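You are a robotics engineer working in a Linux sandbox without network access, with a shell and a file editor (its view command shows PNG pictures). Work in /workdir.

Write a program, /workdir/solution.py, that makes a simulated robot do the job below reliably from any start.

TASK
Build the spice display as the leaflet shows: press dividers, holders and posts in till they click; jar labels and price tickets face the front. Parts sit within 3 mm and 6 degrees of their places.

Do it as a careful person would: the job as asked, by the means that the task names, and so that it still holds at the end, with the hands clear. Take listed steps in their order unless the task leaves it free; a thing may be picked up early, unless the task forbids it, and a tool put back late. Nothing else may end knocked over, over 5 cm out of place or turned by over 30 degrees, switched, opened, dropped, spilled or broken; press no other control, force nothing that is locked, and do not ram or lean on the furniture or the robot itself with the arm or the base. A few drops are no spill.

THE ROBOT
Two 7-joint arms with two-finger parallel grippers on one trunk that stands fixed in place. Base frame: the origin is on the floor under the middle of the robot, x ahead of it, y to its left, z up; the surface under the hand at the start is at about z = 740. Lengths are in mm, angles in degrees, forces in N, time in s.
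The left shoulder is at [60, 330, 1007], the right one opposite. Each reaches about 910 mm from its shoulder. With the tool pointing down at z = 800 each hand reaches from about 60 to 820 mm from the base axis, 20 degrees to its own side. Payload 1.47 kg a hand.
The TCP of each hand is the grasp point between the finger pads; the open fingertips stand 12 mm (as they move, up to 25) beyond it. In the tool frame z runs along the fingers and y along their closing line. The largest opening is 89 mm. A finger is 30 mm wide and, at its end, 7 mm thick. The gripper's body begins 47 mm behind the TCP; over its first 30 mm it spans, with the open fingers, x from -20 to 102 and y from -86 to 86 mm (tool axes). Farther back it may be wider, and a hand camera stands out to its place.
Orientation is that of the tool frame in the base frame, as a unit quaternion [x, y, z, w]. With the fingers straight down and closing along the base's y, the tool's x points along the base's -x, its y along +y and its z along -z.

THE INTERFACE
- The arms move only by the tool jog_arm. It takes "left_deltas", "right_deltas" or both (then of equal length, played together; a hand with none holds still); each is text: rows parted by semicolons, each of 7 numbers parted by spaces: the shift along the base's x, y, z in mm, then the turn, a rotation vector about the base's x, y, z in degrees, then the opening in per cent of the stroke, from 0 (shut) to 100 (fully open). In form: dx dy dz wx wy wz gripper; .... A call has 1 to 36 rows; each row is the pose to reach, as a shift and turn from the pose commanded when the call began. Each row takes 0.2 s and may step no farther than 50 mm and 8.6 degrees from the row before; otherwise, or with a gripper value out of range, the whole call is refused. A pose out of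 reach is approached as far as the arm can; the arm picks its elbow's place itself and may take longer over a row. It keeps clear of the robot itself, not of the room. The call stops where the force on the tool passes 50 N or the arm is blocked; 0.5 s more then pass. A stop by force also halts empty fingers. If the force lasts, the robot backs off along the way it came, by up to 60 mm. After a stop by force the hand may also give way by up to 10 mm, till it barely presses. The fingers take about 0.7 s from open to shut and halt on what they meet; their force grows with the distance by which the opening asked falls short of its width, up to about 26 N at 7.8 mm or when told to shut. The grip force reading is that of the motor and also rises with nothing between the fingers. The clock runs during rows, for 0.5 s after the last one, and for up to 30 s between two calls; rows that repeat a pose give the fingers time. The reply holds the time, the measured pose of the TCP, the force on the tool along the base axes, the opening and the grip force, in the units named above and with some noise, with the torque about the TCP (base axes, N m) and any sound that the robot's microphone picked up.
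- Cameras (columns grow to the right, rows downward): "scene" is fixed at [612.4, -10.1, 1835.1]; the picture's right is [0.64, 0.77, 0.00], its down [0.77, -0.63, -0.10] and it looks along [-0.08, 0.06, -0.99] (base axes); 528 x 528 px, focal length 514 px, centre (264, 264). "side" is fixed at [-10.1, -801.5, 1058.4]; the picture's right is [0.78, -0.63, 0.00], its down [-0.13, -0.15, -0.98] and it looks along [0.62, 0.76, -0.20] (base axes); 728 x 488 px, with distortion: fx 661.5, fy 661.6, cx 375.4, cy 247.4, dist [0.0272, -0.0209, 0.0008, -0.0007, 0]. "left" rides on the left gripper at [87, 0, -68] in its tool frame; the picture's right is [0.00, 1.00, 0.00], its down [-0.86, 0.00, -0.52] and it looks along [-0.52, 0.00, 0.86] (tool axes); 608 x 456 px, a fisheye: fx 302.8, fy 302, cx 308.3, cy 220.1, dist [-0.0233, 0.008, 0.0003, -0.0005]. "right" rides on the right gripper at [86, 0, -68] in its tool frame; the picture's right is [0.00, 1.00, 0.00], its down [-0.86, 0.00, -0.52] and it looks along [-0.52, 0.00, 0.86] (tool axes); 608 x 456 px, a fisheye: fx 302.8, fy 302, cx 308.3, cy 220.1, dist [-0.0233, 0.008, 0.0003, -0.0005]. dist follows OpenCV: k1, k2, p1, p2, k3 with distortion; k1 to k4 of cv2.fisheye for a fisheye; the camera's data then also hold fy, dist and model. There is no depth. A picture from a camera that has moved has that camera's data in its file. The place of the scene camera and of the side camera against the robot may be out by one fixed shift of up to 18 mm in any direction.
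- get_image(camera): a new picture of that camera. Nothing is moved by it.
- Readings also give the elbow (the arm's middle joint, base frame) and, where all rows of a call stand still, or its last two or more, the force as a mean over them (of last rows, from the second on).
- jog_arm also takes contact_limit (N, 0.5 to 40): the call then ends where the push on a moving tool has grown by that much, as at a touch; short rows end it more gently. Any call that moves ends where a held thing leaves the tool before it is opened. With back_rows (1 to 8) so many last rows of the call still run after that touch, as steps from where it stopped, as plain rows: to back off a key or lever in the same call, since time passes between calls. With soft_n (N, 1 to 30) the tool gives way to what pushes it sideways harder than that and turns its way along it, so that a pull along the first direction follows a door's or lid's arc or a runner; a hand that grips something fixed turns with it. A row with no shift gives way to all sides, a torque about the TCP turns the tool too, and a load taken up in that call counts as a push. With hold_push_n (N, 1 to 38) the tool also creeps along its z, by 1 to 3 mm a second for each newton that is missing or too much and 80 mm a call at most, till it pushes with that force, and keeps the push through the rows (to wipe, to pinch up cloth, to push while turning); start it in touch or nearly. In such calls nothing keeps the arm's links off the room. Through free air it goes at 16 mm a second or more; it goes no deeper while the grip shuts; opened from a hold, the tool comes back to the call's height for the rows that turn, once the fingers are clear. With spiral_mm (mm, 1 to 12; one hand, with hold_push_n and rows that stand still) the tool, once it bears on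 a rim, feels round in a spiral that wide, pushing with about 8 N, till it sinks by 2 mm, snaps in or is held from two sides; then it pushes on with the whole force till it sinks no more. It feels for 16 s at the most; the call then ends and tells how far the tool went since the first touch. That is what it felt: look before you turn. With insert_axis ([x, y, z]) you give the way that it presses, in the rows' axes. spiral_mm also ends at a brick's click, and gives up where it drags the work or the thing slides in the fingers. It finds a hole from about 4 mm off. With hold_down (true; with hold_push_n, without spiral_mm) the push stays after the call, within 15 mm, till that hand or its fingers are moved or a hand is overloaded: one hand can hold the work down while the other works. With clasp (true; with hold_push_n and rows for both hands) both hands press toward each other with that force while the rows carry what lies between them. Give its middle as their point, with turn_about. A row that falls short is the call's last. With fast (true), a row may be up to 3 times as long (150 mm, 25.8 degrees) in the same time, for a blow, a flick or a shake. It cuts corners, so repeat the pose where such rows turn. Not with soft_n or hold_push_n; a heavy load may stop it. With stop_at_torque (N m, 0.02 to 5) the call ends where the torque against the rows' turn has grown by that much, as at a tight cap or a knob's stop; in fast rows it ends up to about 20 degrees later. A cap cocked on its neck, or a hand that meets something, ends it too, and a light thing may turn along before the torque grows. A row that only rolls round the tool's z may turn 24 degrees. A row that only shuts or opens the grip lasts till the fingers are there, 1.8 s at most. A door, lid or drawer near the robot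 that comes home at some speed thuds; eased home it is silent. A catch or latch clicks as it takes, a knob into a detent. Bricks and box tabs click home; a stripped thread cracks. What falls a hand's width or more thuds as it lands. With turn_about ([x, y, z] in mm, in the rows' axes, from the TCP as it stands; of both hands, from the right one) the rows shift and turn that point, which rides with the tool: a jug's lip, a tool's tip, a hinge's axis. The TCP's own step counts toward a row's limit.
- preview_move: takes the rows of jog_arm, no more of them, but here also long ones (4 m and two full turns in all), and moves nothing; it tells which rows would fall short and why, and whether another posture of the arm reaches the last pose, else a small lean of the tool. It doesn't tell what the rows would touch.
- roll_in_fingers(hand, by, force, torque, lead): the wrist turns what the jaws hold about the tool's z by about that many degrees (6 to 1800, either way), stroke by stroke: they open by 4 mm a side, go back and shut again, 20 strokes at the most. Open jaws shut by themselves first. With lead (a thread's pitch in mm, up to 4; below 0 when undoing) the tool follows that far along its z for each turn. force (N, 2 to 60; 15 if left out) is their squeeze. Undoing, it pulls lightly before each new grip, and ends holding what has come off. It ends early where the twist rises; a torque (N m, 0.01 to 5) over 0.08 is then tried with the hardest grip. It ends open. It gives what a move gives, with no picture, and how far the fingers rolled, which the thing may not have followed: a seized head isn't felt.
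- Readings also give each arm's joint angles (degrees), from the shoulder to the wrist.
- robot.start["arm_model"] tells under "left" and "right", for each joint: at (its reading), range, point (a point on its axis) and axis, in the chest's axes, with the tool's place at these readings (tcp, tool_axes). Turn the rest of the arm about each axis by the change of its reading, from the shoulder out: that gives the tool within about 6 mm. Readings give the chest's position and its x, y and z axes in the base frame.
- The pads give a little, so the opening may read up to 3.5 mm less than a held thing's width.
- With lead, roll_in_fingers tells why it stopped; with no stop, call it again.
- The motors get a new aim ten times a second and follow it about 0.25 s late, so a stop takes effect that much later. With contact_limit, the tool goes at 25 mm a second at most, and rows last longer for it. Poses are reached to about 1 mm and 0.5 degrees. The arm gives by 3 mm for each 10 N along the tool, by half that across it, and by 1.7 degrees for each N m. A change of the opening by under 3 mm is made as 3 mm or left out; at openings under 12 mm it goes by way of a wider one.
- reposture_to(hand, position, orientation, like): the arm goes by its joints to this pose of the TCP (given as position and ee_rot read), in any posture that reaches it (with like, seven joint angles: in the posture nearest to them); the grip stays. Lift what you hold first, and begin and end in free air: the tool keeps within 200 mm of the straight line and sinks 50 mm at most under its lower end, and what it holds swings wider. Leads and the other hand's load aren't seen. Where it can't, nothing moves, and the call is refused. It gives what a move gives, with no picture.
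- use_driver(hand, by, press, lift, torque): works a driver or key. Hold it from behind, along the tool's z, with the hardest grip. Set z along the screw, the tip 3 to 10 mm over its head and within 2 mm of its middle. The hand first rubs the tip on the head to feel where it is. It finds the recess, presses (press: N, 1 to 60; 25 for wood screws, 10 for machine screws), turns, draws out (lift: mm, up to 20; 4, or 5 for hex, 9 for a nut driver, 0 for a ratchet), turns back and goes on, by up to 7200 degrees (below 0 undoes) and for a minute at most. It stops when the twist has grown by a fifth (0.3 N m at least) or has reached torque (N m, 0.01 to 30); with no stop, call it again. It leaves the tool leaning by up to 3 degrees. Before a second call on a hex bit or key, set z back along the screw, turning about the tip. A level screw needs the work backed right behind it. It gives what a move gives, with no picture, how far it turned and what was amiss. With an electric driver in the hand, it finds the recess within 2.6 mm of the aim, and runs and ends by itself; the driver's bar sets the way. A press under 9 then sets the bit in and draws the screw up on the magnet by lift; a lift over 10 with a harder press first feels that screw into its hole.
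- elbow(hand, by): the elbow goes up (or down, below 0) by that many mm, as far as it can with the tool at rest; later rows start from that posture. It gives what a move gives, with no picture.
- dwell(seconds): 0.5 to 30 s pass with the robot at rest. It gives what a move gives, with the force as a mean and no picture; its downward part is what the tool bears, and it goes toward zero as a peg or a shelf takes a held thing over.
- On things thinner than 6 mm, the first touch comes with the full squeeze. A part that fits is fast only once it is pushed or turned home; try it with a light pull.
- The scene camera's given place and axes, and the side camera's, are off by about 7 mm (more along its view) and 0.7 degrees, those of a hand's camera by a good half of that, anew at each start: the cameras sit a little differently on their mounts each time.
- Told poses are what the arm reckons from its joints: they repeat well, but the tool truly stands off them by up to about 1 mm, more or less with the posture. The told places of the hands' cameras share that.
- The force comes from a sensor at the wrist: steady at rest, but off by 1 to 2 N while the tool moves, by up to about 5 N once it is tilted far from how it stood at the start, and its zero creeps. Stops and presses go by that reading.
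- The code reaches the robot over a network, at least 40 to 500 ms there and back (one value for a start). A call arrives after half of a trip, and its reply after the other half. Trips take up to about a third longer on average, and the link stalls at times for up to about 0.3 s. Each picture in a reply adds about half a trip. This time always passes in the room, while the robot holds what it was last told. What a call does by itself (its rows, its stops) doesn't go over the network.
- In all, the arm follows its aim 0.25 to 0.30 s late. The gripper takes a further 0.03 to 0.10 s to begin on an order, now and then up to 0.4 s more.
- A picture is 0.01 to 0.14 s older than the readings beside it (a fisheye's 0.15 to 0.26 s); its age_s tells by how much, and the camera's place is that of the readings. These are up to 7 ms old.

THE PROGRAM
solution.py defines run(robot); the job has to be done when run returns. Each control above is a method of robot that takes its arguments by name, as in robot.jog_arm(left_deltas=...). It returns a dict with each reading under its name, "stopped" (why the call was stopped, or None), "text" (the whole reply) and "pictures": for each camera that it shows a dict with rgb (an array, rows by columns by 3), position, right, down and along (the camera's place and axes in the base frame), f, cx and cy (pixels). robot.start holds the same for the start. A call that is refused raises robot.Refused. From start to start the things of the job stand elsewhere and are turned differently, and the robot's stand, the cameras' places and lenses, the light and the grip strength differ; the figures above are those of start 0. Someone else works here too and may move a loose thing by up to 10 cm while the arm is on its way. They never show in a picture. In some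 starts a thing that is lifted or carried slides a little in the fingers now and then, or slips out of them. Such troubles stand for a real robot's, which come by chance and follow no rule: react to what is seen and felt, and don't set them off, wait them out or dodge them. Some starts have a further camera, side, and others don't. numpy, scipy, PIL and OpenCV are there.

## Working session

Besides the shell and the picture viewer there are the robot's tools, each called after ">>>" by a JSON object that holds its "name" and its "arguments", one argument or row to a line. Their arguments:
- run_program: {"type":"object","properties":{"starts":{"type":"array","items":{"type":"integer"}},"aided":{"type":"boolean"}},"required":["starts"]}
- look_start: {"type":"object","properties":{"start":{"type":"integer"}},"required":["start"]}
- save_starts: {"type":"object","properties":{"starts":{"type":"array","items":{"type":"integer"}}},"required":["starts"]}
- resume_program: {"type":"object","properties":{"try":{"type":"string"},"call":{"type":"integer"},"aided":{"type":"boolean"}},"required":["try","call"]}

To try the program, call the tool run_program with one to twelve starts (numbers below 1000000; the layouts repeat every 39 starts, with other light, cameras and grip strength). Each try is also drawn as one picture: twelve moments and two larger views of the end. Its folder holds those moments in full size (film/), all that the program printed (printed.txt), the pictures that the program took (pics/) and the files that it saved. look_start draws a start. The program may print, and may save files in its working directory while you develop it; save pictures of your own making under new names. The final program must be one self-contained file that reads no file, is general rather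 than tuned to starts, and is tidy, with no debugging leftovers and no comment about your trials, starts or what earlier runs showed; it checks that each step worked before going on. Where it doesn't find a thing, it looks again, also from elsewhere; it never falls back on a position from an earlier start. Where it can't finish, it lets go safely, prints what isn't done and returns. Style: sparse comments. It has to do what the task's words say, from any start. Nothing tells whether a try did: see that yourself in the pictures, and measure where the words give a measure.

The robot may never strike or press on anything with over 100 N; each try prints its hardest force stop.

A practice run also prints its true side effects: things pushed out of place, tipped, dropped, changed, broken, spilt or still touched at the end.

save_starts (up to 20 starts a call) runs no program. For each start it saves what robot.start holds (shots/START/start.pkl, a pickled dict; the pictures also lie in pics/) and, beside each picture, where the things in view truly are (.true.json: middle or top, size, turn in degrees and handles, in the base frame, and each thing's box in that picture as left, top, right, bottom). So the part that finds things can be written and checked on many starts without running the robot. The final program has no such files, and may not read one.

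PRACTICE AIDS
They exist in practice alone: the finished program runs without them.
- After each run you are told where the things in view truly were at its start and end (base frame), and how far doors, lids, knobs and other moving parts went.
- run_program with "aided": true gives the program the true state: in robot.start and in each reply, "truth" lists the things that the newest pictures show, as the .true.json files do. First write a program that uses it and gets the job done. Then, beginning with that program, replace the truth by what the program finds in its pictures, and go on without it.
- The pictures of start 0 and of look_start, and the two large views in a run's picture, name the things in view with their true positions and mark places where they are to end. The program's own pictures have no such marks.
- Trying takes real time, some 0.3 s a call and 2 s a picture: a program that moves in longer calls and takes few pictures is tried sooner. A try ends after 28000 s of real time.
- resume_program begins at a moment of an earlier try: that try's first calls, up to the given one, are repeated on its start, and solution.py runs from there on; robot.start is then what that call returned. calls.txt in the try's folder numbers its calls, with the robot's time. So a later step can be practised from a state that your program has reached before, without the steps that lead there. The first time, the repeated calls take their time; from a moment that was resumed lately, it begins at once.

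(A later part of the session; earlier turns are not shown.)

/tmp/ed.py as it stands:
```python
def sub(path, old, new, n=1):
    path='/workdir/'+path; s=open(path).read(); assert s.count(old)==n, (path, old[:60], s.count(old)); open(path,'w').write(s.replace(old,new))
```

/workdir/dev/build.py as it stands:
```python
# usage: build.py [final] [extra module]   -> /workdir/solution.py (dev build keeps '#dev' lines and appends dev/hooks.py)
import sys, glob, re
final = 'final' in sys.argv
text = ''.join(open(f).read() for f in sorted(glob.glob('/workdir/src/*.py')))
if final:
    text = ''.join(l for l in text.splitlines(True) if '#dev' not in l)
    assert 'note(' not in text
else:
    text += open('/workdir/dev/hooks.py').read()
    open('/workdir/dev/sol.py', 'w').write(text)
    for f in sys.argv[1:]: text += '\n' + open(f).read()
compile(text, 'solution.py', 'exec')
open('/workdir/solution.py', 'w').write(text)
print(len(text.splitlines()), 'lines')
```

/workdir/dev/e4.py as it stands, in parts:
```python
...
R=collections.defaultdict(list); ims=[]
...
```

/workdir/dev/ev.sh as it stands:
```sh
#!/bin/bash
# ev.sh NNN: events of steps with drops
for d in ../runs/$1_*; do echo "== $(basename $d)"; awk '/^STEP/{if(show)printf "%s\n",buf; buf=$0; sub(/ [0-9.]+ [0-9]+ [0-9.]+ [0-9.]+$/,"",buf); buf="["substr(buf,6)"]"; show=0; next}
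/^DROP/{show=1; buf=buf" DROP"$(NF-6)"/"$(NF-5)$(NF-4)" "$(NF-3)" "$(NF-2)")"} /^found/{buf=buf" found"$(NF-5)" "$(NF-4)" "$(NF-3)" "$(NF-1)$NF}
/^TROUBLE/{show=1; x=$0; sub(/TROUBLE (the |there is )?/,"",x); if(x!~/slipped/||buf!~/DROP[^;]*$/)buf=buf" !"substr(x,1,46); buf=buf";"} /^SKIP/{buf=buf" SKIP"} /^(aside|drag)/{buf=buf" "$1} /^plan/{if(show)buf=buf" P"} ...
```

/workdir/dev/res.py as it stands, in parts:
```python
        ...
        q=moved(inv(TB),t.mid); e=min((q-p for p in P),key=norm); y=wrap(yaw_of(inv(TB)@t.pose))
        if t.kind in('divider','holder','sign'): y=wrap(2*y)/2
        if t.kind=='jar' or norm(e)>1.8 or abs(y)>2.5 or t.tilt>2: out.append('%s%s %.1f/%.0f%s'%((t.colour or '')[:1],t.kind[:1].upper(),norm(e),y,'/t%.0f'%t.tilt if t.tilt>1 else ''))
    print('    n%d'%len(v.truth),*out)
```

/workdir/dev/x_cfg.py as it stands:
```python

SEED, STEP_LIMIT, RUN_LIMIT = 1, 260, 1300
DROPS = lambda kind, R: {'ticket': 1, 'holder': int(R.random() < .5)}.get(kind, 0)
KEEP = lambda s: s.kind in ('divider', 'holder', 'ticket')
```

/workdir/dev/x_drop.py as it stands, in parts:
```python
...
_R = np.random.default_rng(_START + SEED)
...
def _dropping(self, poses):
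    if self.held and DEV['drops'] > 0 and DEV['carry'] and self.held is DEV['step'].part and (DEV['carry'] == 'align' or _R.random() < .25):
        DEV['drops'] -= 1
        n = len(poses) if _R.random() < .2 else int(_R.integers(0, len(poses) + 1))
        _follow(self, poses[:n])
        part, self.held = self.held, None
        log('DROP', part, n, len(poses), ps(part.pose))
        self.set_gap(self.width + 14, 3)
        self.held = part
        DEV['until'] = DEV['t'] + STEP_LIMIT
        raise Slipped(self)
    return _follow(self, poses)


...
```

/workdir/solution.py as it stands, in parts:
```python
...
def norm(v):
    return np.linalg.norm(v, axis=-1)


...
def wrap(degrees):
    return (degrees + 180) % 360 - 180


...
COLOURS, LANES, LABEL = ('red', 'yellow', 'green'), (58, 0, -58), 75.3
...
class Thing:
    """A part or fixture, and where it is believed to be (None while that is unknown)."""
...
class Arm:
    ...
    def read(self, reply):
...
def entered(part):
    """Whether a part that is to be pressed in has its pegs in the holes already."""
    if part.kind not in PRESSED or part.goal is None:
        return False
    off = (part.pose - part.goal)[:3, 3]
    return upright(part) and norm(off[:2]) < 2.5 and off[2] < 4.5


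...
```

```bash
cd /workdir/dev; (timeout 570 python3 t_job.py $(seq 22 2 38) > /tmp/tj0.txt 2>&1 & timeout 570 python3 t_job.py $(seq 23 2 38) > /tmp/tj1.txt 2>&1; wait); cut -c1-260 /tmp/tj0.txt /tmp/tj1.txt; python3 t_job.py 7 e | grep -i "^plan\|^aside\|STEP holder" | grep -A3 "holder" | cut -c1-220 | head -20
```

```text
22 [518  10] T707 cpu42
24 [568  10] T714 cpu37
26 [468 -90] T702 cpu43
28 [618  10] T772 cpu41
30 [568  10] T718 cpu32
32 [618 110] T731 cpu38
34 [568 110] T697 cpu35
36 [618 110] T791 cpu49 holder 3 68s ASIDE-sign 15/38/29;
38 [568 110] T676 cpu27
23 [568  10] T742 cpu45
25 [618 -40] T765 cpu39
27 [518 160] T741 cpu38
29 [568  10] T726 cpu35
31 [518 160] T818 cpu45
33 [618  60] T750 cpu39
35 [618 110] T735 cpu36 sign 67s ASIDE-sign 15/38/29;
37 [518  60] T740 cpu34
STEP holder 1 201.6 79 8.03 6.54
plan holder (563.0 -322.0 752.0 y0.0 t0.0) 0.3 right (563.0 -322.0 782.0 y-90 t0) 35 right (498.0 118.0 788.0 y-90 t0) 25
STEP holder 2 240.0 93 16.01 12.19
plan holder (563.0 -158.0 752.0 y0.0 t0.0) 0.55 right (563.0 -158.0 788.0 y-90 t0) 35 right (498.0 60.0 794.0 y-90 t0) 25
STEP holder 3 283.6 109 26.19 20.24
aside sign (438.0 -262.0 752.0 y0.0 t0.0)
plan sign (619.0 -186.0 751.5 y167.0 t0.0) 0.15 right (619.0 -186.0 806.5 y-103 t0) 38 right (438.0 -262.0 807.0 y-90 t0) 28
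plan holder (563.0 -240.0 752.0 y0.0 t0.0) 0.19 right (563.0 -240.0 782.0 y-90 t0) 35 right (498.0 2.0 788.0 y-90 t0) 25
plan red ticket (448.0 280.0 752.0 y0.0 t0.0) 0.17 left (448.0 280.0 802.0 y90 t0) 28 left (498.0 118.0 811.8 y90 t0) 18
plan yellow ticket (448.0 440.0 752.0 y0.0 t0.0) 0.4 left (448.0 440.0 802.0 y90 t0) 28 left (498.0 60.0 811.8 y90 t0) 18
plan green ticket (448.0 360.0 752.0 y0.0 t0.0) 0.31 left (448.0 360.0 802.0 y90 t0) 28 left (498.0 2.0 811.8 y90 t0) 18
```

```bash
cd /workdir; ls runs/014_start25 | grep -v "^v[0-9]"; ls runs/014_start25/film | head -30; cat runs/014_start25/printed.txt | head; sed -n 1,40p dev/h1.py | cut -c1-220; df -h /workdir | tail -1; du -sh runs
```

```text
calls.txt
film
film.png
log.txt
pics
printed.txt
solution.py
00_0s.png
01_39s.png
02_79s.png
03_117s.png
04_194s.png
05_275s.png
06_346s.png
07_491s.png
08_674s.png
09_842s.png
10_994s.png
11_1077s.png
The display is built.
from off import *
import re
def true_base(truth,B):
    src=[];dst=[]
    for t in true_things([truth]):
        if t.kind in('divider','holder') and abs(t.pose[2,3]-758)<1.6 and t.tilt<2:
            q=moved(inv(B),t.pose[:3,3]); P=np.array(DIVIDER_PLACES if t.kind=='divider' else [(HOLDER_X,y,0) for y in LANES],float)
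            i=norm(P-q).argmin()
            if norm(P[i]-q)<6: src.append(P[i]); dst.append(q)
    if len(src)<3: return B
    src,dst=np.array(src),np.array(dst)
    x=least_squares(lambda x:np.r_[(moved(flat(x[0],x[1],0,x[2]),src)-dst)[:,:2].ravel(),x*.3],np.zeros(3)).x
    return B@flat(x[0],x[1],0,x[2])
def cases(runs,kinds,tag='align'):
    for run in runs:
        for l in open(f'../runs/{run}/log.txt'):
            if l.startswith(tag):
                ids=eval(l[l.rindex('['):]); 
                if len(ids)<2: continue
                V=load(run,ids); v=V[-1]; th=things_of(v); things=[x for x in v.things if x[0] in SHAPES]
                if tag=='align':
                    side=[i for i,a in enumerate(v.arms) if a[3] is not None]
                    if not side: continue
                    k,c,T,p=v.things[v.arms[side[0]][3]]
                    if k not in kinds: continue
                    part=next(t for t in th if t.pose is not None and np.allclose(t.pose,T)); tool=v.arms[side[0]][0]
                base=next(t for t in th if t.kind=='base'); truth=(V[0].truth or [])+(V[1].truth or [])
                tt=min((t for t in true_things([v.truth]) if (t.kind,t.colour)==(k,c)),key=lambda t:norm(t.mid-part.centre),default=None)
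                if tt is None or norm(tt.mid-part.centre)>15: tt=None
                yield run,ids,V,[t for t in th if t.pose is not None],base,part,tool,tt,true_base(v.truth,base.pose)
RUNS=['012_start0','012_start13','012_start17','012_start2']
H={'jar':42,'divider':16,'holder':6,'ticket':18,'sign':27.5}
def err(T,B,tt,TB):
    mine=moved(inv(B)@T,(0,0,H[tt.kind])); true=moved(inv(TB),tt.mid)
    y=wrap(yaw_of(inv(B)@T)-yaw_of(inv(TB)@tt.pose))
    if tt.kind in('divider','holder','sign'): y=wrap(2*y)/2
    return np.r_[mine-true,y,angle(T[:3,2],Z)-tt.tilt]
def summary(name,E):
    E=np.array(E); print('%-22s n%d mean'%(name,len(E)),E.mean(0).round(2),'sd',E.std(0).round(2),'max',abs(E).max(0).round(1))
def clean(part,tool):
/dev/vda        252G  4.9G   77G   6% /
3.0G	runs
```

```bash
cd /workdir; python3 - <<'EOF'
import sys; sys.path.insert(0,'/tmp')
from ed import sub
sub('dev/res.py',"""        if t.kind in('divider','holder','sign'): y=wrap(2*y)/2
""","""        if t.kind in('divider','holder','sign'): y=wrap(2*y)/2
        if t.colour and norm(e)<20 and abs(q[1]-LANES[COLOURS.index(t.colour)])>20: out.append('WRONGLANE')
""")
sub('dev/x_drop.py',"n = len(poses) if _R.random() < .2 else int(_R.integers(0, len(poses) + 1))","u = _R.random(); n = len(poses) if u < .35 else int(_R.integers(0, 4)) if u < .6 else int(_R.integers(0, len(poses) + 1))")
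open('dev/x_cfg.py','w').write("""
SEED, STEP_LIMIT, RUN_LIMIT = 2, 400, 2100
DROPS = lambda kind, R: int(R.random() < {'divider': .3, 'post': .6, 'holder': .2, 'ticket': .3, 'jar': .4, 'sign': .6}[kind])
KEEP = lambda s: True
""")
EOF
python3 dev/build.py dev/x_cfg.py dev/x_drop.py; python3 -c "import ast;ast.parse(open('solution.py').read())"
```

```text
2342 lines
```

>>> {"name": "run_program", "arguments": {
  "starts": [15,19,29,30,32,34,38,3],
  "aided": true
}}

```text
start 15: the program ran to its end; ended at 1858 s after 639 calls; force stops 0; side effects: none; picture: runs/016_start15/film.png
truly, at the start (base frame, mm): header sign middle [664.0, -240.0, 779.0], turned -90.0 degrees; red price ticket middle [498.0, 280.0, 770.0], turned -90.0 degrees; chilli flake jar middle [698.0, 360.0, 794.0], turned -76.0 degrees; chilli flake jar middle [598.0, 440.0, 794.0], turned -112.0 degrees; yellow price ticket middle [498.0, 440.0, 770.0], turned -90.0 degrees; five spice jar middle [698.0, 280.0, 794.0], turned -82.0 degrees; five spice jar middle [598.0, 360.0, 794.0], turned -65.0 degrees; green price ticket middle [498.0, 360.0, 770.0], turned -90.0 degrees; green pepper jar middle [698.0, 440.0, 794.0], turned -100.0 degrees; green pepper jar middle [598.0, 280.0, 794.0], turned -107.0 degrees; lane divider middle [518.0, -162.0, 768.0], turned -90.0 degrees; lane divider middle [518.0, -214.0, 768.0], turned -90.0 degrees; lane divider middle [518.0, -266.0, 768.0], turned -90.0 degrees; lane divider middle [518.0, -318.0, 768.0], turned -90.0 degrees; ticket holder middle [613.0, -158.0, 758.0], turned -90.0 degrees; ticket holder middle [613.0, -240.0, 758.0], turned -90.0 degrees
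truly, at the end (base frame, mm): header sign middle [686.0, 61.0, 901.0], turned -90.0 degrees; red price ticket middle [549.0, 118.0, 780.0], turned -90.0 degrees; chilli flake jar middle [639.0, 118.0, 800.0], turned -91.0 degrees; chilli flake jar middle [588.0, 119.0, 800.0], turned -90.0 degrees; yellow price ticket middle [549.0, 60.0, 780.0], turned -90.0 degrees; five spice jar middle [587.0, 60.0, 800.0], turned -90.0 degrees; five spice jar middle [640.0, 60.0, 800.0], turned -90.0 degrees; green price ticket middle [549.0, 2.0, 780.0], turned -90.0 degrees; green pepper jar middle [588.0, 3.0, 800.0], turned -90.0 degrees; green pepper jar middle [640.0, 3.0, 800.0], turned -90.0 degrees; lane divider middle [610.0, 147.0, 774.0], turned -90.0 degrees; lane divider middle [610.0, 89.0, 774.0], turned -90.0 degrees; lane divider middle [610.0, 31.0, 774.0], turned -90.0 degrees; lane divider middle [610.0, -27.0, 774.0], turned -90.0 degrees; ticket holder middle [548.0, 61.0, 764.0], turned -90.0 degrees; ticket holder middle [548.0, 118.0, 764.0], turned -90.0 degrees
The display is built.

start 19: the program ran to its end; ended at 2176 s after 677 calls; force stops 0; side effects: none; picture: runs/016_start19/film.png
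truly, at the start (base frame, mm): header sign middle [664.0, -240.0, 779.0], turned -90.0 degrees; red price ticket middle [498.0, 280.0, 770.0], turned -90.0 degrees; chilli flake jar middle [698.0, 360.0, 794.0], turned -76.0 degrees; chilli flake jar middle [598.0, 440.0, 794.0], turned -112.0 degrees; yellow price ticket middle [498.0, 440.0, 770.0], turned -90.0 degrees; five spice jar middle [698.0, 280.0, 794.0], turned -82.0 degrees; five spice jar middle [598.0, 360.0, 794.0], turned -65.0 degrees; green price ticket middle [498.0, 360.0, 770.0], turned -90.0 degrees; green pepper jar middle [698.0, 440.0, 794.0], turned -100.0 degrees; green pepper jar middle [598.0, 280.0, 794.0], turned -107.0 degrees; lane divider middle [518.0, -162.0, 768.0], turned -90.0 degrees; lane divider middle [518.0, -214.0, 768.0], turned -90.0 degrees; lane divider middle [518.0, -266.0, 768.0], turned -90.0 degrees; lane divider middle [518.0, -318.0, 768.0], turned -90.0 degrees; ticket holder middle [613.0, -158.0, 758.0], turned -90.0 degrees; ticket holder middle [613.0, -240.0, 758.0], turned -90.0 degrees
truly, at the end (base frame, mm): header sign middle [664.0, -240.0, 779.0], turned -90.0 degrees; red price ticket middle [498.0, 280.0, 770.0], turned -90.0 degrees; chilli flake jar middle [698.0, 360.0, 794.0], turned -76.0 degrees; chilli flake jar middle [598.0, 440.0, 794.0], turned -112.0 degrees; yellow price ticket middle [498.0, 440.0, 770.0], turned -90.0 degrees; five spice jar middle [698.0, 280.0, 794.0], turned -82.0 degrees; five spice jar middle [598.0, 360.0, 794.0], turned -65.0 degrees; green price ticket middle [498.0, 360.0, 770.0], turned -90.0 degrees; green pepper jar middle [698.0, 440.0, 794.0], turned -100.0 degrees; green pepper jar middle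 [598.0, 280.0, 794.0], turned -107.0 degrees; lane divider middle [610.0, 147.0, 774.0], turned -90.0 degrees; lane divider middle [610.0, 89.0, 774.0], turned -90.0 degrees; lane divider middle [610.0, 31.0, 774.0], turned -90.0 degrees; lane divider middle [620.0, -88.0, 744.0], turned 90.0 degrees; ticket holder middle [614.0, -158.0, 758.0], turned -91.0 degrees; ticket holder middle [614.0, -240.0, 758.0], turned -91.0 degrees
Not done: divider 4 dev step limit
Not done: post 1 the left arm has no free way home
Not done: post 2 the left arm has no free way home
Not done: holder 1 the left arm has no free way home
Not done: holder 2 the left arm has no free way home
Not done: holder 3 the left arm has no free way home
Stopped: dev time limit. Not done: red ticket, yellow ticket, green ticket, back yellow jar, back red jar, back green jar, front yellow jar, front red jar, front green jar, sign

start 29: the program ran to its end; ended at 2130 s after 765 calls; force stops 1, the hardest at 50 N; side effects: none; picture: runs/016_start29/film.png
truly, at the start (base frame, mm): header sign middle [614.0, -290.0, 779.0], turned -90.0 degrees; red price ticket middle [448.0, 230.0, 770.0], turned -90.0 degrees; chilli flake jar middle [648.0, 310.0, 794.0], turned -76.0 degrees; chilli flake jar middle [548.0, 390.0, 794.0], turned -112.0 degrees; yellow price ticket middle [448.0, 390.0, 770.0], turned -90.0 degrees; five spice jar middle [648.0, 230.0, 794.0], turned -82.0 degrees; five spice jar middle [548.0, 310.0, 794.0], turned -65.0 degrees; green price ticket middle [448.0, 310.0, 770.0], turned -90.0 degrees; green pepper jar middle [648.0, 390.0, 794.0], turned -100.0 degrees; green pepper jar middle [548.0, 230.0, 794.0], turned -107.0 degrees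; lane divider middle [468.0, -212.0, 768.0], turned -90.0 degrees; lane divider middle [468.0, -264.0, 768.0], turned -90.0 degrees; lane divider middle [468.0, -316.0, 768.0], turned -90.0 degrees; lane divider middle [468.0, -368.0, 768.0], turned -90.0 degrees; ticket holder middle [563.0, -208.0, 758.0], turned -90.0 degrees; ticket holder middle [563.0, -290.0, 758.0], turned -90.0 degrees
truly, at the end (base frame, mm): header sign middle [614.0, -290.0, 779.0], turned -90.0 degrees; red price ticket middle [439.0, -204.0, 753.0], turned 8.0 degrees; chilli flake jar middle [593.0, 84.0, 800.0], turned -82.0 degrees; chilli flake jar middle [541.0, 76.0, 800.0], turned -82.0 degrees; yellow price ticket middle [511.0, 13.0, 780.0], turned -82.0 degrees; five spice jar middle [549.0, 18.0, 800.0], turned -81.0 degrees; five spice jar middle [600.0, 26.0, 800.0], turned -82.0 degrees; green price ticket middle [521.0, -44.0, 780.0], turned -82.0 degrees; green pepper jar middle [557.0, -39.0, 800.0], turned -81.0 degrees; green pepper jar middle [608.0, -31.0, 800.0], turned -83.0 degrees; lane divider middle [559.0, 108.0, 774.0], turned -82.0 degrees; lane divider middle [567.0, 51.0, 774.0], turned -82.0 degrees; lane divider middle [576.0, -7.0, 774.0], turned -82.0 degrees; lane divider middle [584.0, -64.0, 774.0], turned -82.0 degrees; ticket holder middle [510.0, 14.0, 764.0], turned -82.0 degrees; ticket holder middle [502.0, 71.0, 765.0], turned -82.0 degrees
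Not done: post 1 dev step limit
Not done: red ticket dev step limit
Stopped: dev time limit. Not done: green ticket, sign

start 30: the program ran to its end; ended at 1597 s after 615 calls; force stops 0; side effects: none; picture: runs/016_start30/film.png
truly, at the start (base frame, mm): header sign middle [614.0, -290.0, 779.0], turned -90.0 degrees; red price ticket middle [445.0, 227.0, 770.0], turned -88.0 degrees; chilli flake jar middle [641.0, 315.0, 794.0], turned -74.0 degrees; chilli flake jar middle [538.0, 391.0, 794.0], turned -110.0 degrees; yellow price ticket middle [438.0, 387.0, 770.0], turned -88.0 degrees; five spice jar middle [645.0, 235.0, 794.0], turned -80.0 degrees; five spice jar middle [541.0, 311.0, 794.0], turned -63.0 degrees; green price ticket middle [441.0, 307.0, 770.0], turned -88.0 degrees; green pepper jar middle [649.0, 402.0, 794.0], turned 173.0 degrees; green pepper jar middle [545.0, 231.0, 794.0], turned -105.0 degrees; lane divider middle [468.0, -212.0, 768.0], turned -90.0 degrees; lane divider middle [468.0, -264.0, 768.0], turned -90.0 degrees; lane divider middle [468.0, -316.0, 768.0], turned -90.0 degrees; lane divider middle [468.0, -368.0, 768.0], turned -90.0 degrees; ticket holder middle [563.0, -208.0, 758.0], turned -90.0 degrees; ticket holder middle [588.0, -434.0, 746.0], turned -3.0 degrees
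truly, at the end (base frame, mm): header sign middle [637.0, 11.0, 901.0], turned -90.0 degrees; red price ticket middle [499.0, 68.0, 780.0], turned -90.0 degrees; chilli flake jar middle [590.0, 68.0, 800.0], turned -90.0 degrees; chilli flake jar middle [538.0, 68.0, 800.0], turned -89.0 degrees; yellow price ticket middle [499.0, 10.0, 780.0], turned -90.0 degrees; five spice jar middle [538.0, 11.0, 800.0], turned -90.0 degrees; five spice jar middle [590.0, 10.0, 800.0], turned -90.0 degrees; green price ticket middle [499.0, -48.0, 780.0], turned -90.0 degrees; green pepper jar middle [538.0, -48.0, 800.0], turned -90.0 degrees; green pepper jar middle [590.0, -48.0, 800.0], turned -89.0 degrees; lane divider middle [560.0, 97.0, 774.0], turned -90.0 degrees; lane divider middle [560.0, 39.0, 774.0], turned -90.0 degrees; lane divider middle [560.0, -19.0, 774.0], turned -90.0 degrees; lane divider middle [560.0, -77.0, 774.0], turned -90.0 degrees; ticket holder middle [498.0, 69.0, 764.0], turned -90.0 degrees; ticket holder middle [498.0, -48.0, 764.0], turned 90.0 degrees
The display is built.

start 32: the program ran to its end; ended at 2317 s after 705 calls; force stops 0; side effects: none; picture: runs/016_start32/film.png
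truly, at the start (base frame, mm): header sign middle [664.0, -190.0, 779.0], turned -90.0 degrees; red price ticket middle [498.0, 330.0, 770.0], turned -90.0 degrees; chilli flake jar middle [698.0, 410.0, 794.0], turned -76.0 degrees; chilli flake jar middle [598.0, 490.0, 794.0], turned -112.0 degrees; yellow price ticket middle [498.0, 490.0, 770.0], turned -90.0 degrees; five spice jar middle [698.0, 330.0, 794.0], turned -82.0 degrees; five spice jar middle [598.0, 410.0, 794.0], turned -65.0 degrees; green price ticket middle [498.0, 410.0, 770.0], turned -90.0 degrees; green pepper jar middle [698.0, 490.0, 794.0], turned -100.0 degrees; green pepper jar middle [598.0, 330.0, 794.0], turned -107.0 degrees; lane divider middle [518.0, -112.0, 768.0], turned -90.0 degrees; lane divider middle [518.0, -164.0, 768.0], turned -90.0 degrees; lane divider middle [518.0, -216.0, 768.0], turned -90.0 degrees; lane divider middle [518.0, -268.0, 768.0], turned -90.0 degrees; ticket holder middle [613.0, -108.0, 758.0], turned -90.0 degrees; ticket holder middle [613.0, -190.0, 758.0], turned -90.0 degrees
truly, at the end (base frame, mm): header sign middle [664.0, -190.0, 779.0], turned -90.0 degrees; red price ticket middle [548.0, 168.0, 780.0], turned -90.0 degrees; chilli flake jar middle [698.0, 410.0, 794.0], turned -76.0 degrees; chilli flake jar middle [598.0, 490.0, 794.0], turned -112.0 degrees; yellow price ticket middle [547.0, 110.0, 780.0], turned 90.0 degrees; five spice jar middle [698.0, 330.0, 794.0], turned -82.0 degrees; five spice jar middle [598.0, 410.0, 794.0], turned -65.0 degrees; green price ticket middle [549.0, 53.0, 780.0], turned -90.0 degrees; green pepper jar middle [698.0, 490.0, 794.0], turned -100.0 degrees; green pepper jar middle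 [598.0, 330.0, 794.0], turned -107.0 degrees; lane divider middle [610.0, 197.0, 774.0], turned -91.0 degrees; lane divider middle [610.0, 139.0, 774.0], turned -90.0 degrees; lane divider middle [610.0, 81.0, 774.0], turned -90.0 degrees; lane divider middle [609.0, 23.0, 774.0], turned -90.0 degrees; ticket holder middle [548.0, 111.0, 765.0], turned -90.0 degrees; ticket holder middle [548.0, 169.0, 764.0], turned -90.0 degrees
Stopped: dev time limit. Not done: yellow ticket, green ticket, back yellow jar, back red jar, back green jar, front yellow jar, front red jar, front green jar, sign

start 34: the program ran to its end; ended at 1785 s after 596 calls; force stops 0; side effects: none; picture: runs/016_start34/film.png
truly, at the start (base frame, mm): header sign middle [624.0, -260.0, 779.0], turned 88.0 degrees; red price ticket middle [448.0, 330.0, 770.0], turned -90.0 degrees; chilli flake jar middle [648.0, 410.0, 794.0], turned -76.0 degrees; chilli flake jar middle [548.0, 490.0, 794.0], turned -112.0 degrees; yellow price ticket middle [448.0, 490.0, 770.0], turned -90.0 degrees; five spice jar middle [648.0, 330.0, 794.0], turned -82.0 degrees; five spice jar middle [548.0, 410.0, 794.0], turned -65.0 degrees; green price ticket middle [448.0, 410.0, 770.0], turned -90.0 degrees; green pepper jar middle [648.0, 490.0, 794.0], turned -100.0 degrees; green pepper jar middle [548.0, 330.0, 794.0], turned -107.0 degrees; lane divider middle [468.0, -112.0, 768.0], turned -90.0 degrees; lane divider middle [468.0, -164.0, 768.0], turned -90.0 degrees; lane divider middle [468.0, -216.0, 768.0], turned -90.0 degrees; lane divider middle [468.0, -268.0, 768.0], turned -90.0 degrees; ticket holder middle [563.0, -108.0, 758.0], turned -90.0 degrees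; ticket holder middle [563.0, -190.0, 758.0], turned -90.0 degrees
truly, at the end (base frame, mm): header sign middle [636.0, 110.0, 901.0], turned 90.0 degrees; red price ticket middle [498.0, 169.0, 780.0], turned -90.0 degrees; chilli flake jar middle [589.0, 168.0, 800.0], turned -91.0 degrees; chilli flake jar middle [537.0, 169.0, 800.0], turned -91.0 degrees; yellow price ticket middle [498.0, 111.0, 780.0], turned -90.0 degrees; five spice jar middle [538.0, 111.0, 800.0], turned -90.0 degrees; five spice jar middle [589.0, 110.0, 800.0], turned -91.0 degrees; green price ticket middle [498.0, 52.0, 780.0], turned -90.0 degrees; green pepper jar middle [589.0, 52.0, 800.0], turned -90.0 degrees; green pepper jar middle [538.0, 52.0, 800.0], turned -90.0 degrees; lane divider middle [560.0, 197.0, 774.0], turned -90.0 degrees; lane divider middle [560.0, 139.0, 774.0], turned -90.0 degrees; lane divider middle [560.0, 81.0, 774.0], turned -90.0 degrees; lane divider middle [560.0, 23.0, 774.0], turned -90.0 degrees; ticket holder middle [498.0, 169.0, 764.0], turned -90.0 degrees; ticket holder middle [498.0, 111.0, 765.0], turned -90.0 degrees
The display is built.

start 38: the program ran to its end; ended at 2394 s after 809 calls; force stops 0; side effects: none; picture: runs/016_start38/film.png
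truly, at the start (base frame, mm): header sign middle [606.0, -325.0, 767.0], turned -170.0 degrees; red price ticket middle [448.0, 330.0, 770.0], turned -90.0 degrees; chilli flake jar middle [648.0, 410.0, 794.0], turned -76.0 degrees; chilli flake jar middle [548.0, 490.0, 794.0], turned -112.0 degrees; yellow price ticket middle [448.0, 490.0, 770.0], turned -90.0 degrees; five spice jar middle [648.0, 330.0, 794.0], turned -82.0 degrees; five spice jar middle [548.0, 410.0, 794.0], turned -65.0 degrees; green price ticket middle [448.0, 410.0, 770.0], turned -90.0 degrees; green pepper jar middle [666.0, 509.0, 794.0], turned 156.0 degrees; green pepper jar middle [548.0, 330.0, 794.0], turned -107.0 degrees; lane divider middle [463.0, -118.0, 768.0], turned -86.0 degrees; lane divider middle [467.0, -170.0, 768.0], turned -86.0 degrees; lane divider middle [471.0, -222.0, 768.0], turned -86.0 degrees; lane divider middle [475.0, -274.0, 768.0], turned -86.0 degrees; ticket holder middle [557.0, -107.0, 758.0], turned -86.0 degrees; ticket holder middle [563.0, -189.0, 758.0], turned -86.0 degrees
truly, at the end (base frame, mm): header sign middle [606.0, -325.0, 767.0], turned -170.0 degrees; red price ticket middle [462.0, 140.0, 741.0], turned -6.0 degrees; chilli flake jar middle [648.0, 410.0, 794.0], turned -76.0 degrees; chilli flake jar middle [548.0, 490.0, 794.0], turned -112.0 degrees; yellow price ticket middle [434.0, -109.0, 753.0], turned 173.0 degrees; five spice jar middle [648.0, 330.0, 794.0], turned -82.0 degrees; five spice jar middle [548.0, 410.0, 794.0], turned -65.0 degrees; green price ticket middle [499.0, 51.0, 780.0], turned -91.0 degrees; green pepper jar middle [666.0, 509.0, 794.0], turned 156.0 degrees; green pepper jar middle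 [548.0, 330.0, 794.0], turned -107.0 degrees; lane divider middle [560.0, 197.0, 774.0], turned -90.0 degrees; lane divider middle [560.0, 139.0, 774.0], turned -90.0 degrees; lane divider middle [560.0, 81.0, 774.0], turned -90.0 degrees; lane divider middle [560.0, 23.0, 774.0], turned -90.0 degrees; ticket holder middle [498.0, 169.0, 764.0], turned -90.0 degrees; ticket holder middle [497.0, 110.0, 765.0], turned -90.0 degrees
Not done: red ticket dev step limit
Not done: yellow ticket dev step limit
Stopped: dev time limit. Not done: green ticket, back yellow jar, back red jar, back green jar, front yellow jar, front red jar, front green jar, sign

start 3: the program ran to its end; ended at 1663 s after 628 calls; force stops 0; side effects: none; picture: runs/016_start3/film.png
truly, at the start (base frame, mm): header sign middle [664.0, -240.0, 779.0], turned -90.0 degrees; red price ticket middle [498.0, 280.0, 770.0], turned -90.0 degrees; chilli flake jar middle [698.0, 360.0, 794.0], turned -76.0 degrees; chilli flake jar middle [598.0, 440.0, 794.0], turned -112.0 degrees; yellow price ticket middle [498.0, 440.0, 770.0], turned -90.0 degrees; five spice jar middle [698.0, 280.0, 794.0], turned -82.0 degrees; five spice jar middle [598.0, 360.0, 794.0], turned -65.0 degrees; green price ticket middle [498.0, 360.0, 770.0], turned -90.0 degrees; green pepper jar middle [698.0, 440.0, 794.0], turned -100.0 degrees; green pepper jar middle [598.0, 280.0, 794.0], turned -107.0 degrees; lane divider middle [518.0, -162.0, 768.0], turned -90.0 degrees; lane divider middle [518.0, -214.0, 768.0], turned -90.0 degrees; lane divider middle [518.0, -266.0, 768.0], turned -90.0 degrees; lane divider middle [518.0, -318.0, 768.0], turned -90.0 degrees; ticket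 holder middle [711.0, -90.0, 746.0], turned 6.0 degrees; ticket holder middle [672.0, -382.0, 746.0], turned -11.0 degrees
truly, at the end (base frame, mm): header sign middle [686.0, 60.0, 901.0], turned -90.0 degrees; red price ticket middle [548.0, 119.0, 780.0], turned -90.0 degrees; chilli flake jar middle [587.0, 119.0, 800.0], turned -90.0 degrees; chilli flake jar middle [639.0, 118.0, 800.0], turned -91.0 degrees; yellow price ticket middle [548.0, 60.0, 780.0], turned -90.0 degrees; five spice jar middle [588.0, 60.0, 800.0], turned -90.0 degrees; five spice jar middle [639.0, 60.0, 800.0], turned -90.0 degrees; green price ticket middle [549.0, 1.0, 780.0], turned -90.0 degrees; green pepper jar middle [587.0, 2.0, 800.0], turned -90.0 degrees; green pepper jar middle [639.0, 3.0, 800.0], turned -89.0 degrees; lane divider middle [610.0, 147.0, 774.0], turned -90.0 degrees; lane divider middle [610.0, 89.0, 774.0], turned -90.0 degrees; lane divider middle [610.0, 31.0, 774.0], turned -90.0 degrees; lane divider middle [610.0, -27.0, 774.0], turned -90.0 degrees; ticket holder middle [548.0, 2.0, 764.0], turned -90.0 degrees; ticket holder middle [548.0, 60.0, 764.0], turned -90.0 degrees
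The display is built.
```

```bash
cd /workdir/dev; bash ev.sh 016 | cut -c1-700; grep -h "^END" ../runs/016_*/log.txt
```

```text
== 016_start15
[divider 2] DROP3/20(518.4 -213.2 791.8); found(518.3 -213.5 751.5 t0.3)1.13 P OK
[divider 3] DROP1/20(518.4 -266.5 770.6); found(518.9 -267.0 743.7 t1.4)1.1 P OK
[holder 1] DROP27/27(548.6 119.0 776.5); found(546.7 118.1 765.1 t0.0)0.99 P OK
[holder 3] DROP18/26(548.7 1.8 841.1); found(549.2 2.3 765.2 t0.0)0.96 P miss OK
[red ticket] DROP3/18(496.8 279.8 799.1); found(497.8 280.3 752.0 t0.0)1.18 P OK
[green ticket] DROP23/23(548.3 3.0 790.0); found(551.1 3.0 761.0 t4.8)0.97 P !green ticket has turned in the fingers; aside P found(500.2 398.4 758.8 t2.4)1.11 P OK
[back yellow jar] DROP1/27(597.1 360.5 771.4); found(597.5 360.2 751.7 t0.1)1.21 P OK
[front green jar] DROP2/31(697.4 440.5 782.4); found(697.4 440.1 751.7 t0.1)1.25 P OK
== 016_start19
[divider 4] DROP13/20(598.7 -63.0 795.9); found(604.8 -71.5 742.9 t91.9)1.09 drag found(561.2 -71.2 742.8 t90.8)1.12 drag found(536.3 -70.6 742.6 t91.2)1.07 drag found(601.8 -71.5 742.8 t90.8)1.08 drag found(527.7 -71.6 742.8 t91.7)1.05 drag found(593.6 -72.1 742.7 t91.6)1.1 drag SKIP
[post 1] !left arm has no free way home; P !left arm has no free way home; aside P found(715.9 -180.2 761.4 t0.1)0.97 P !left arm has no free way home; P !left arm has no free way home; aside P found(716.0 -179.3 761.3 t0.1)0.9 P !left arm has no free way home; P !left arm has no free way home; aside P found(716.4 -179.5 761.3 t0.0)1.03 P !left arm has no free way home; P !left arm has no free way home; aside P SKIP
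[post 2] !left arm has no free way home; P !left arm has no free way home; aside P found(715.7 -299.9 761.4 t0.0)0.96 P !left arm has no free way home; P !left arm has no free way home; aside P found(715.9 -299.8 761.4 t0.1)0.95 P !left arm has no free way home; P !left arm has no free way home; aside P found(715.5 -299.7 761.3 t0.0)0.96 P !left arm has no free way home; P !left arm has no free way home; aside P SKIP
[holder 1] !left arm has no free way home; P !left arm has no free way home; aside P found(613.7 -239.8 751.4 t0.5)1.19 P !left arm has no free way home; P !left arm has no free way home; aside P found(614.1 -240.0 752.1 t0.6)1.21 P !left arm has no free way home; P !left arm has no free way home; aside P found(614.3 -239.6 751.9 t1.2)1.21 P !left arm has no free way home; P !left arm has no free way home; aside P SKIP
[holder 2] !left arm has no free way home; P !left arm has no free way home; aside P found(613.6 -158.4 751.9 t0.6)1.15 P !left arm has no free way home; P !left arm has no free way home; aside P found(613.3 -158.6 752.0 t1.2)1.22 P !left arm has no free way home; P !left arm has no free way home; aside P found(613.8 -158.2 752.0 t1.0)1.15 P !left arm has no free way home; P !left arm has no free way home; aside P SKIP
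[holder 3] !left arm has no free way home; P !left arm has no free way home; aside P found(613.9 -321.9 751.9 t1.0)1.19 P !left arm has no free way home; P !left arm has no free way home; aside P found(613.9 -322.0 751.9 t0.6)1.19 P !left arm has no free way home; P !left arm has no free way home; aside P found(613.7 -321.8 751.8 t1.6)1.19 P !left arm has no free way home; P !left arm has no free way home; aside P SKIP
== 016_start29
[divider 2] DROP1/20(466.8 -263.3 771.1); found(467.0 -263.5 753.6 t0.4)1.13 P OK
[divider 4] DROP20/20(558.3 -76.4 776.6); found(559.4 -76.9 759.6 t0.6)1.19 P OK
[post 1] DROP10/22(650.0 -70.6 829.0); found(491.8 -27.1 764.5 t90.0)0.71 P found(550.4 27.1 763.4 t7.7)0.59 P found(619.9 -33.6 764.5 t90.0)0.83 drag found(597.1 -203.7 768.0 t101.2)0.85 P miss miss miss SKIP aside P
[post 2] DROP3/22(664.5 -349.0 823.7); found(664.9 -349.2 761.7 t0.0)0.97 P OK
[red ticket] DROP18/18(498.8 68.2 790.8); found(501.8 69.3 760.4 t4.9)0.92 P !jog_arm was refused: row 1 steps farther than ; aside P found(440.0 -221.8 754.7 t90.5)1.34 P !fingers did not close on the red ticket (0.0 m; found(440.3 -221.7 753.3 t90.0)1.31 P !stopped in row 1 (right hand): the force on th; P !fingers did not close on the red ticket (0.0 m; found(435.6 -186.7 753.3 t90.0)1.32 SKIP
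[green ticket] DROP23/23(498.5 -48.1 790.6); found(500.8 -48.3 762.7 t8.7)1.03 P OK
[front yellow jar] !yellow jar has turned in the fingers; P OK
== 016_start3
[divider 4] DROP20/20(609.8 -28.2 776.5); found(610.1 -27.4 758.8 t0.5)1.17 P OK
[post 1] DROP0/22(715.4 -181.4 798.0); found(715.6 -180.7 761.0 t0.0)0.88 P OK
[post 2] DROP1/22(715.3 -300.4 802.6); found(715.0 -300.7 761.1 t0.0)0.92 P OK
[back yellow jar] DROP2/27(598.0 360.0 783.4); found(598.9 359.8 751.4 t0.1)1.19 P OK
[back red jar] DROP2/28(598.0 440.2 783.1); found(597.7 439.7 751.4 t0.0)1.22 P OK
[back green jar] DROP5/27(598.3 279.6 835.3); found(598.3 280.0 751.4 t0.0)1.23 P OK
[front green jar] DROP2/31(697.9 439.6 783.5); found(697.7 439.6 751.3 t0.0)1.22 P OK
== 016_start30
 !leaflet's plan could not be read; found(538.3 391.4 752.2 t0.0)1.26 found(641.7 315.4 752.2 t0.0)1.25 found(541.7 311.3 752.2 t0.1)1.19 found(645.0 235.4 752.3 t0.1)1.15 found(649.3 402.0 752.2 t0.0)1.24 found(544.8 231.2 752.2 t0.1)1.23 found(614.3 -290.0 752.2 t0.1)1.26 found(588.5 -427.6 746.1 t90.0)1.14
[divider 1] DROP1/21(468.1 -211.8 772.1); found(468.2 -212.0 753.5 t0.0)1.11 P OK
[post 1] !post slipped out of the fingers; found(635.5 90.3 759.1 t0.2)1.12 P OK
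[holder 3] !fingers did not close on the holder (0.0 mm); found(547.8 -473.3 746.0 t90.0)1.16 P OK
[front yellow jar] DROP26/26(537.7 11.3 809.4); found(538.6 10.7 758.2 t0.0)1.12 P OK
[front red jar] DROP10/28(538.7 379.5 871.2); found(538.5 379.0 752.1 t0.1)1.24 P OK
[sign] DROP2/24(613.4 -289.5 783.9); found(613.4 -289.4 752.3 t0.2)1.21 P OK
== 016_start32
[divider 1] DROP2/21(518.1 -111.1 781.1); found(517.8 -111.6 753.1 t0.3)1.15 P OK
[green ticket] DROP5/23(497.4 410.4 817.1); found(499.5 411.6 753.4 t3.0)1.19 P OK
[green ticket] found(550.8 55.0 761.1 t4.2)0.94 !green ticket slipped out of the fingers; found(548.1 54.0 762.9 t6.0)0.93 P OK
== 016_start34
[divider 1] DROP1/21(467.9 -111.8 770.4); found(467.6 -112.3 751.2 t0.4)1.13 P OK
[post 1] DROP32/35(636.8 191.1 795.4); found(635.4 189.2 758.5 t0.5)1.19 P OK
[post 2] DROP19/19(635.9 29.0 778.3); found(636.0 29.4 758.1 t0.1)1.2 P OK
[yellow ticket] DROP23/23(497.7 110.3 789.8); found(494.2 110.1 761.1 t6.7)0.95 P OK
[green ticket] DROP2/23(447.7 410.4 782.3); found(449.9 409.9 751.1 t0.1)1.14 P found(448.0 412.4 750.5 t3.8)1.14 OK
[front yellow jar] DROP1/26(647.3 330.3 771.2); found(647.6 329.9 751.1 t0.0)1.23 P OK
[front green jar] DROP3/26(548.3 329.9 800.6); found(545.3 334.1 751.0 t0.0)1.28 P OK
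[sign] DROP26/26(636.2 109.4 900.9); found(634.9 109.4 872.5 t1.8)1.04 P OK
== 016_start38
[divider 4] DROP1/20(474.1 -272.4 771.8); found(474.7 -273.4 753.3 t0.3)1.07 P OK
[post 1] DROP22/22(635.7 189.7 778.5); found(635.5 188.8 760.0 t0.2)1.16 P OK
[holder 2] DROP25/25(497.7 109.8 777.2); found(499.5 110.0 765.7 t0.0)0.95 P miss OK
[holder 3] !holder slipped out of the fingers; found(523.2 -76.7 754.1 t21.8)1.15 P miss OK
[red ticket] DROP18/18(499.8 167.1 791.0); found(459.3 159.7 753.0 t96.0)1.17 aside P !fingers did not close on the red ticket (0.0 m; found(457.9 131.9 741.1 t90.0)1.19 aside P !fingers did not close on the red ticket (0.0 m; found(459.1 128.4 741.1 t90.0)1.12 aside P !fingers did not close on the red ticket (0.0 m; found(459.3 125.0 741.1 t90.0)1.15 aside P !fingers did not close on the red ticket (0.0 m; found(458.6 123.6 741.1 t90.0)1.21 aside P !fingers did not close on the red ticket (0.0 m; SKIP
[green ticket] DROP22/23(497.3 52.6 791.1); found(500.2 53.9 760.9 t5.3)1.0 P OK
[green ticket] found(501.6 53.0 762.3 t4.3)0.87 !green ticket slipped out of the fingers; found(498.7 53.6 762.5 t3.1)0.95 P miss OK
[yellow ticket] found(501.5 110.0 762.7 t6.8)1.01 found(462.3 122.0 741.1 t90.0)0.94 aside found(493.2 109.4 758.2 t0.0)1.0 !fingers did not close on the yellow ticket (0.; found(436.1 -91.4 755.0 t89.4)1.26 P !fingers did not close on the yellow ticket (0.; SKIP
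END 1857.1 637 292.64 2510.93
END 2174.6 676 574.01 2910.49
END 2129.4 762 391.53 2962.54
END 1662.8 627 264.58 2357.86
END 1597.3 614 256.39 2228.78
END 2316.5 704 407.35 2999.63
END 1784.8 595 295.59 2435.61
END 2392.4 808 518.96 3138.2
```

```bash
cd /workdir/runs; grep -H "^checked" 016_*/log.txt | sed 's/016_start//; s/.log.txt:checked//; s/\[.*//' | awk '{k=$1; $1=""; if(k!=p)printf "\n%s:",k; p=k; gsub(/ ticket/,"T"); gsub(/ jar/,"J"); gsub(/ed|ellow|reen/,""); printf "%s |",$0}' | cut -c1-1500; echo; grep -h "^inspect.*ticket" 016_*/log.txt | awk '{print $(NF-4),$(NF-3),$(NF-2)}' | tr '\n' '|'
```

```text
15: rT 0.85 701.21 0.52 0.24 | yT 0.98 776.43 1.06 0.26 | gT 0.98 806.6 0.8 0.26 | rT 0.8 578.96 0.72 0.31 | yT 0.7 552.41 0.97 0.3 | gT 0.71 639.22 0.69 0.17 | yJ 1.05 1197.87 0.2 0.43 | rJ 1.09 1167.3 0.36 0.75 | gJ 1.14 1237.33 0.79 0.72 | yJ 1.06 1247.53 0.23 0.17 | rJ 1.0 1187.34 0.26 0.34 | gJ 1.0 1322.01 0.58 0.14 | rT 0.75 554.52 0.73 0.26 | yT 0.78 512.95 1.17 0.38 | gT 0.76 567.25 0.93 0.26 | yJ 0.96 402.66 0.34 0.44 | rJ 1.05 410.01 0.36 0.76 | gJ 1.01 392.6 0.75 0.72 | yJ 0.97 946.14 0.75 6.0 | rJ 1.09 955.63 0.4 0.4 | gJ 1.06 808.74 0.22 0.26 | sign 1.23 1511.46 0.57 0.33 |
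29: yT 0.93 500.69 0.55 0.11 | gT 0.69 441.32 3.16 0.25 | yT 0.61 678.17 1.24 0.24 | gT 0.71 693.46 4.1 0.42 | yJ 1.02 1186.89 0.28 1.67 | rJ 1.03 1116.18 0.79 0.26 | gJ 1.05 1251.44 0.9 1.63 | yJ 1.07 1230.65 0.89 5.08 | rJ 1.01 1435.24 1.13 0.1 | gJ 0.97 1378.39 0.72 0.3 |
3: rT 0.97 748.42 0.74 0.33 | yT 0.96 666.25 0.32 0.43 | gT 0.77 570.33 1.48 0.7 | rT 0.74 688.72 0.9 0.3 | yT 0.69 617.11 0.57 0.17 | gT 0.75 603.53 1.66 0.38 | yJ 1.05 1272.47 0.29 0.74 | rJ 1.04 1227.29 0.66 0.03 | gJ 1.09 1248.19 0.7 1.15 | yJ 1.11 1180.31 0.24 2.26 | rJ 1.05 1310.23 0.36 0.48 | gJ 0.96 1245.89 0.7 1.41 | rT 0.76 502.49 1.1 0.37 | yT 0.76 465.3 0.8 0.15 | gT 0.78 509.66 1.5 0.71 | yJ 0.87 443.09 0.28 0.78 | rJ 1.0 369.56 0.62 0.23 | gJ 1.12 476.71 0.57 1.43 | yJ 0.96 906.78 0.45 2.1 | rJ 1.0 868.57 0.73 0.48 | gJ 1.01 890.34 1.15 0.35 | sign 1.08 1654.79 0.83 0.36 |
30: rT 0.89 679.26 1.06 0.55 | yT 0.99 708.57 1.26 0.09 | gT 0.96 725.12 0.94 0.41 | rT 0.74 618.94 1.14 0.58 | yT 0.71 559.36 1.2 0.09 | gT 0.71 609.04 1.01 0.49 | yJ 1.03 1239.3 0.54 0.66 | rJ 1.09 1244.49 0.57 0.1 | gJ 1.17 1260.64 0.8 0.64 | yJ 1.15 1118.89 0.56 0.71 | rJ 1.06 1316.19 0.38 0.15 | gJ 1.04 1216.8 0.73 0.86 | rT 0.74 529.5 1.3 0.79 | yT 0.82 542.74 1.14 0.51 | gT 0.77 470.5 1.12 0.37 | yJ 0.94 380.21 0.62 0.67 | rJ 1.09 401.54 0.7 0.31 | gJ 1.02 288.57 1.15 0.64 | yJ 1.02 942.21 0.78 0.8 | rJ 1.1 1054.47 0.27 0.63 | gJ 1.09 850.54 0.82 0.85 | sign 1.21 1626.23 0.69 0.27 |
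32: rT 0.77 664.71 0.81 0.32 | yT 0.93 712.67 43.92 179.83 | gT 0.88 673.84 44.02 179.77 | rT 0.9 718.94 0.87 0.4 | yT 0.92 713.4 44.56 179.95 | gT 0.79 676.92 2.16 0.53 | rT 0.85 694.18 0.77 0.33 | yT 0.99 713.11 44.27 179.98 | gT 0.79 677.03 2.32 0.93 | rT 0.85 665.78 0.74 0.33 | yT 0.89 729.73 44.15 179.74 | gT 0.84 708.09 2.2 0.95 | rT 0.9 700.56 0.86 0.42 | yT 0.96 711.75 44.84 179.54 | gT 0.85 641.62 45.73 179.03 | rT 0.81 631.22 0.96 0.76 | yT 0.8 636.65 44.5 179.81 | gT 0.9 723.96 3.79 1.23 |
34: rT 0.99 709.75 0.66 0.3 | yT 0.95 715.14 0.74 0.3 | gT 0.77 654.96 0.34 0.29 | rT 0.75 752.63 0.89 0.14 | yT 0.7 682.75 0.78 0.47 | gT 0.84 686.06 0.73 0.3 | yJ 1.06 1321.1 0.13 0.61 | rJ 1.14 1244.19 0.05 0.14 | gJ 1.08 1038.12 0.52 0.33 | yJ 1.14 1321.13 1.04 0.92 | rJ 0.97 1252.95 0.43 1.19 | gJ 1.06 1212.05 0.63 0.56 | rT 0.83 816.68 0.81 0.2 | yT 0.82 782.59 1.05 0.47 | gT 0.75 638.27 0.7 0.26 | yJ 1.01 668.07 0.36 0.65 | rJ 1.06 739.28 0.14 0.3 | gJ 0.98 587.39 0.27 0.36 | yJ 1.05 1105.19 0.64 0.97 | rJ 1.01 1440.05 0.46 3.19 | gJ 1.08 981.29 0.47 0.66 | sign 1.14 1839.42 1.07 0.45 |
38: yT 0.83 708.5 44.1 179.81 | gT 0.87 726.25 44.39 179.67 | yT 0.87 697.23 44.26 179.96 | gT 0.89 734.33 44.87 179.81 |

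0.77 0.39 1.17|0.94 0.33 1.09|0.46 0.49 1.06|0.82 0.23 1.1|1.31 0.26 1.12|0.67 0.58 1.09|0.47 0.33 1.06|2.18 0.7 1.15|0.82 0.44 1.13|1.07 0.31 1.12|0.58 0.35 1.14|0.59 0.16 1.19|0.65 0.1 0.95|0.35 0.1 1.16|0.81 0.08 1.03|0.93 0.52 1.12|2.12 0.56 1.01|1.26 1.0 1.0|1.68 0.44 1.08|1.06 0.27 1.02|2.87 0.7 1.13|0.8 0.44 1.21|1.66 0.19 1.09|0.75 0.77 1.2|0.45 0.42 1.18|1.69 0.62 1.1|0.94 0.42 1.07|1.72 0.71 0.99|
```

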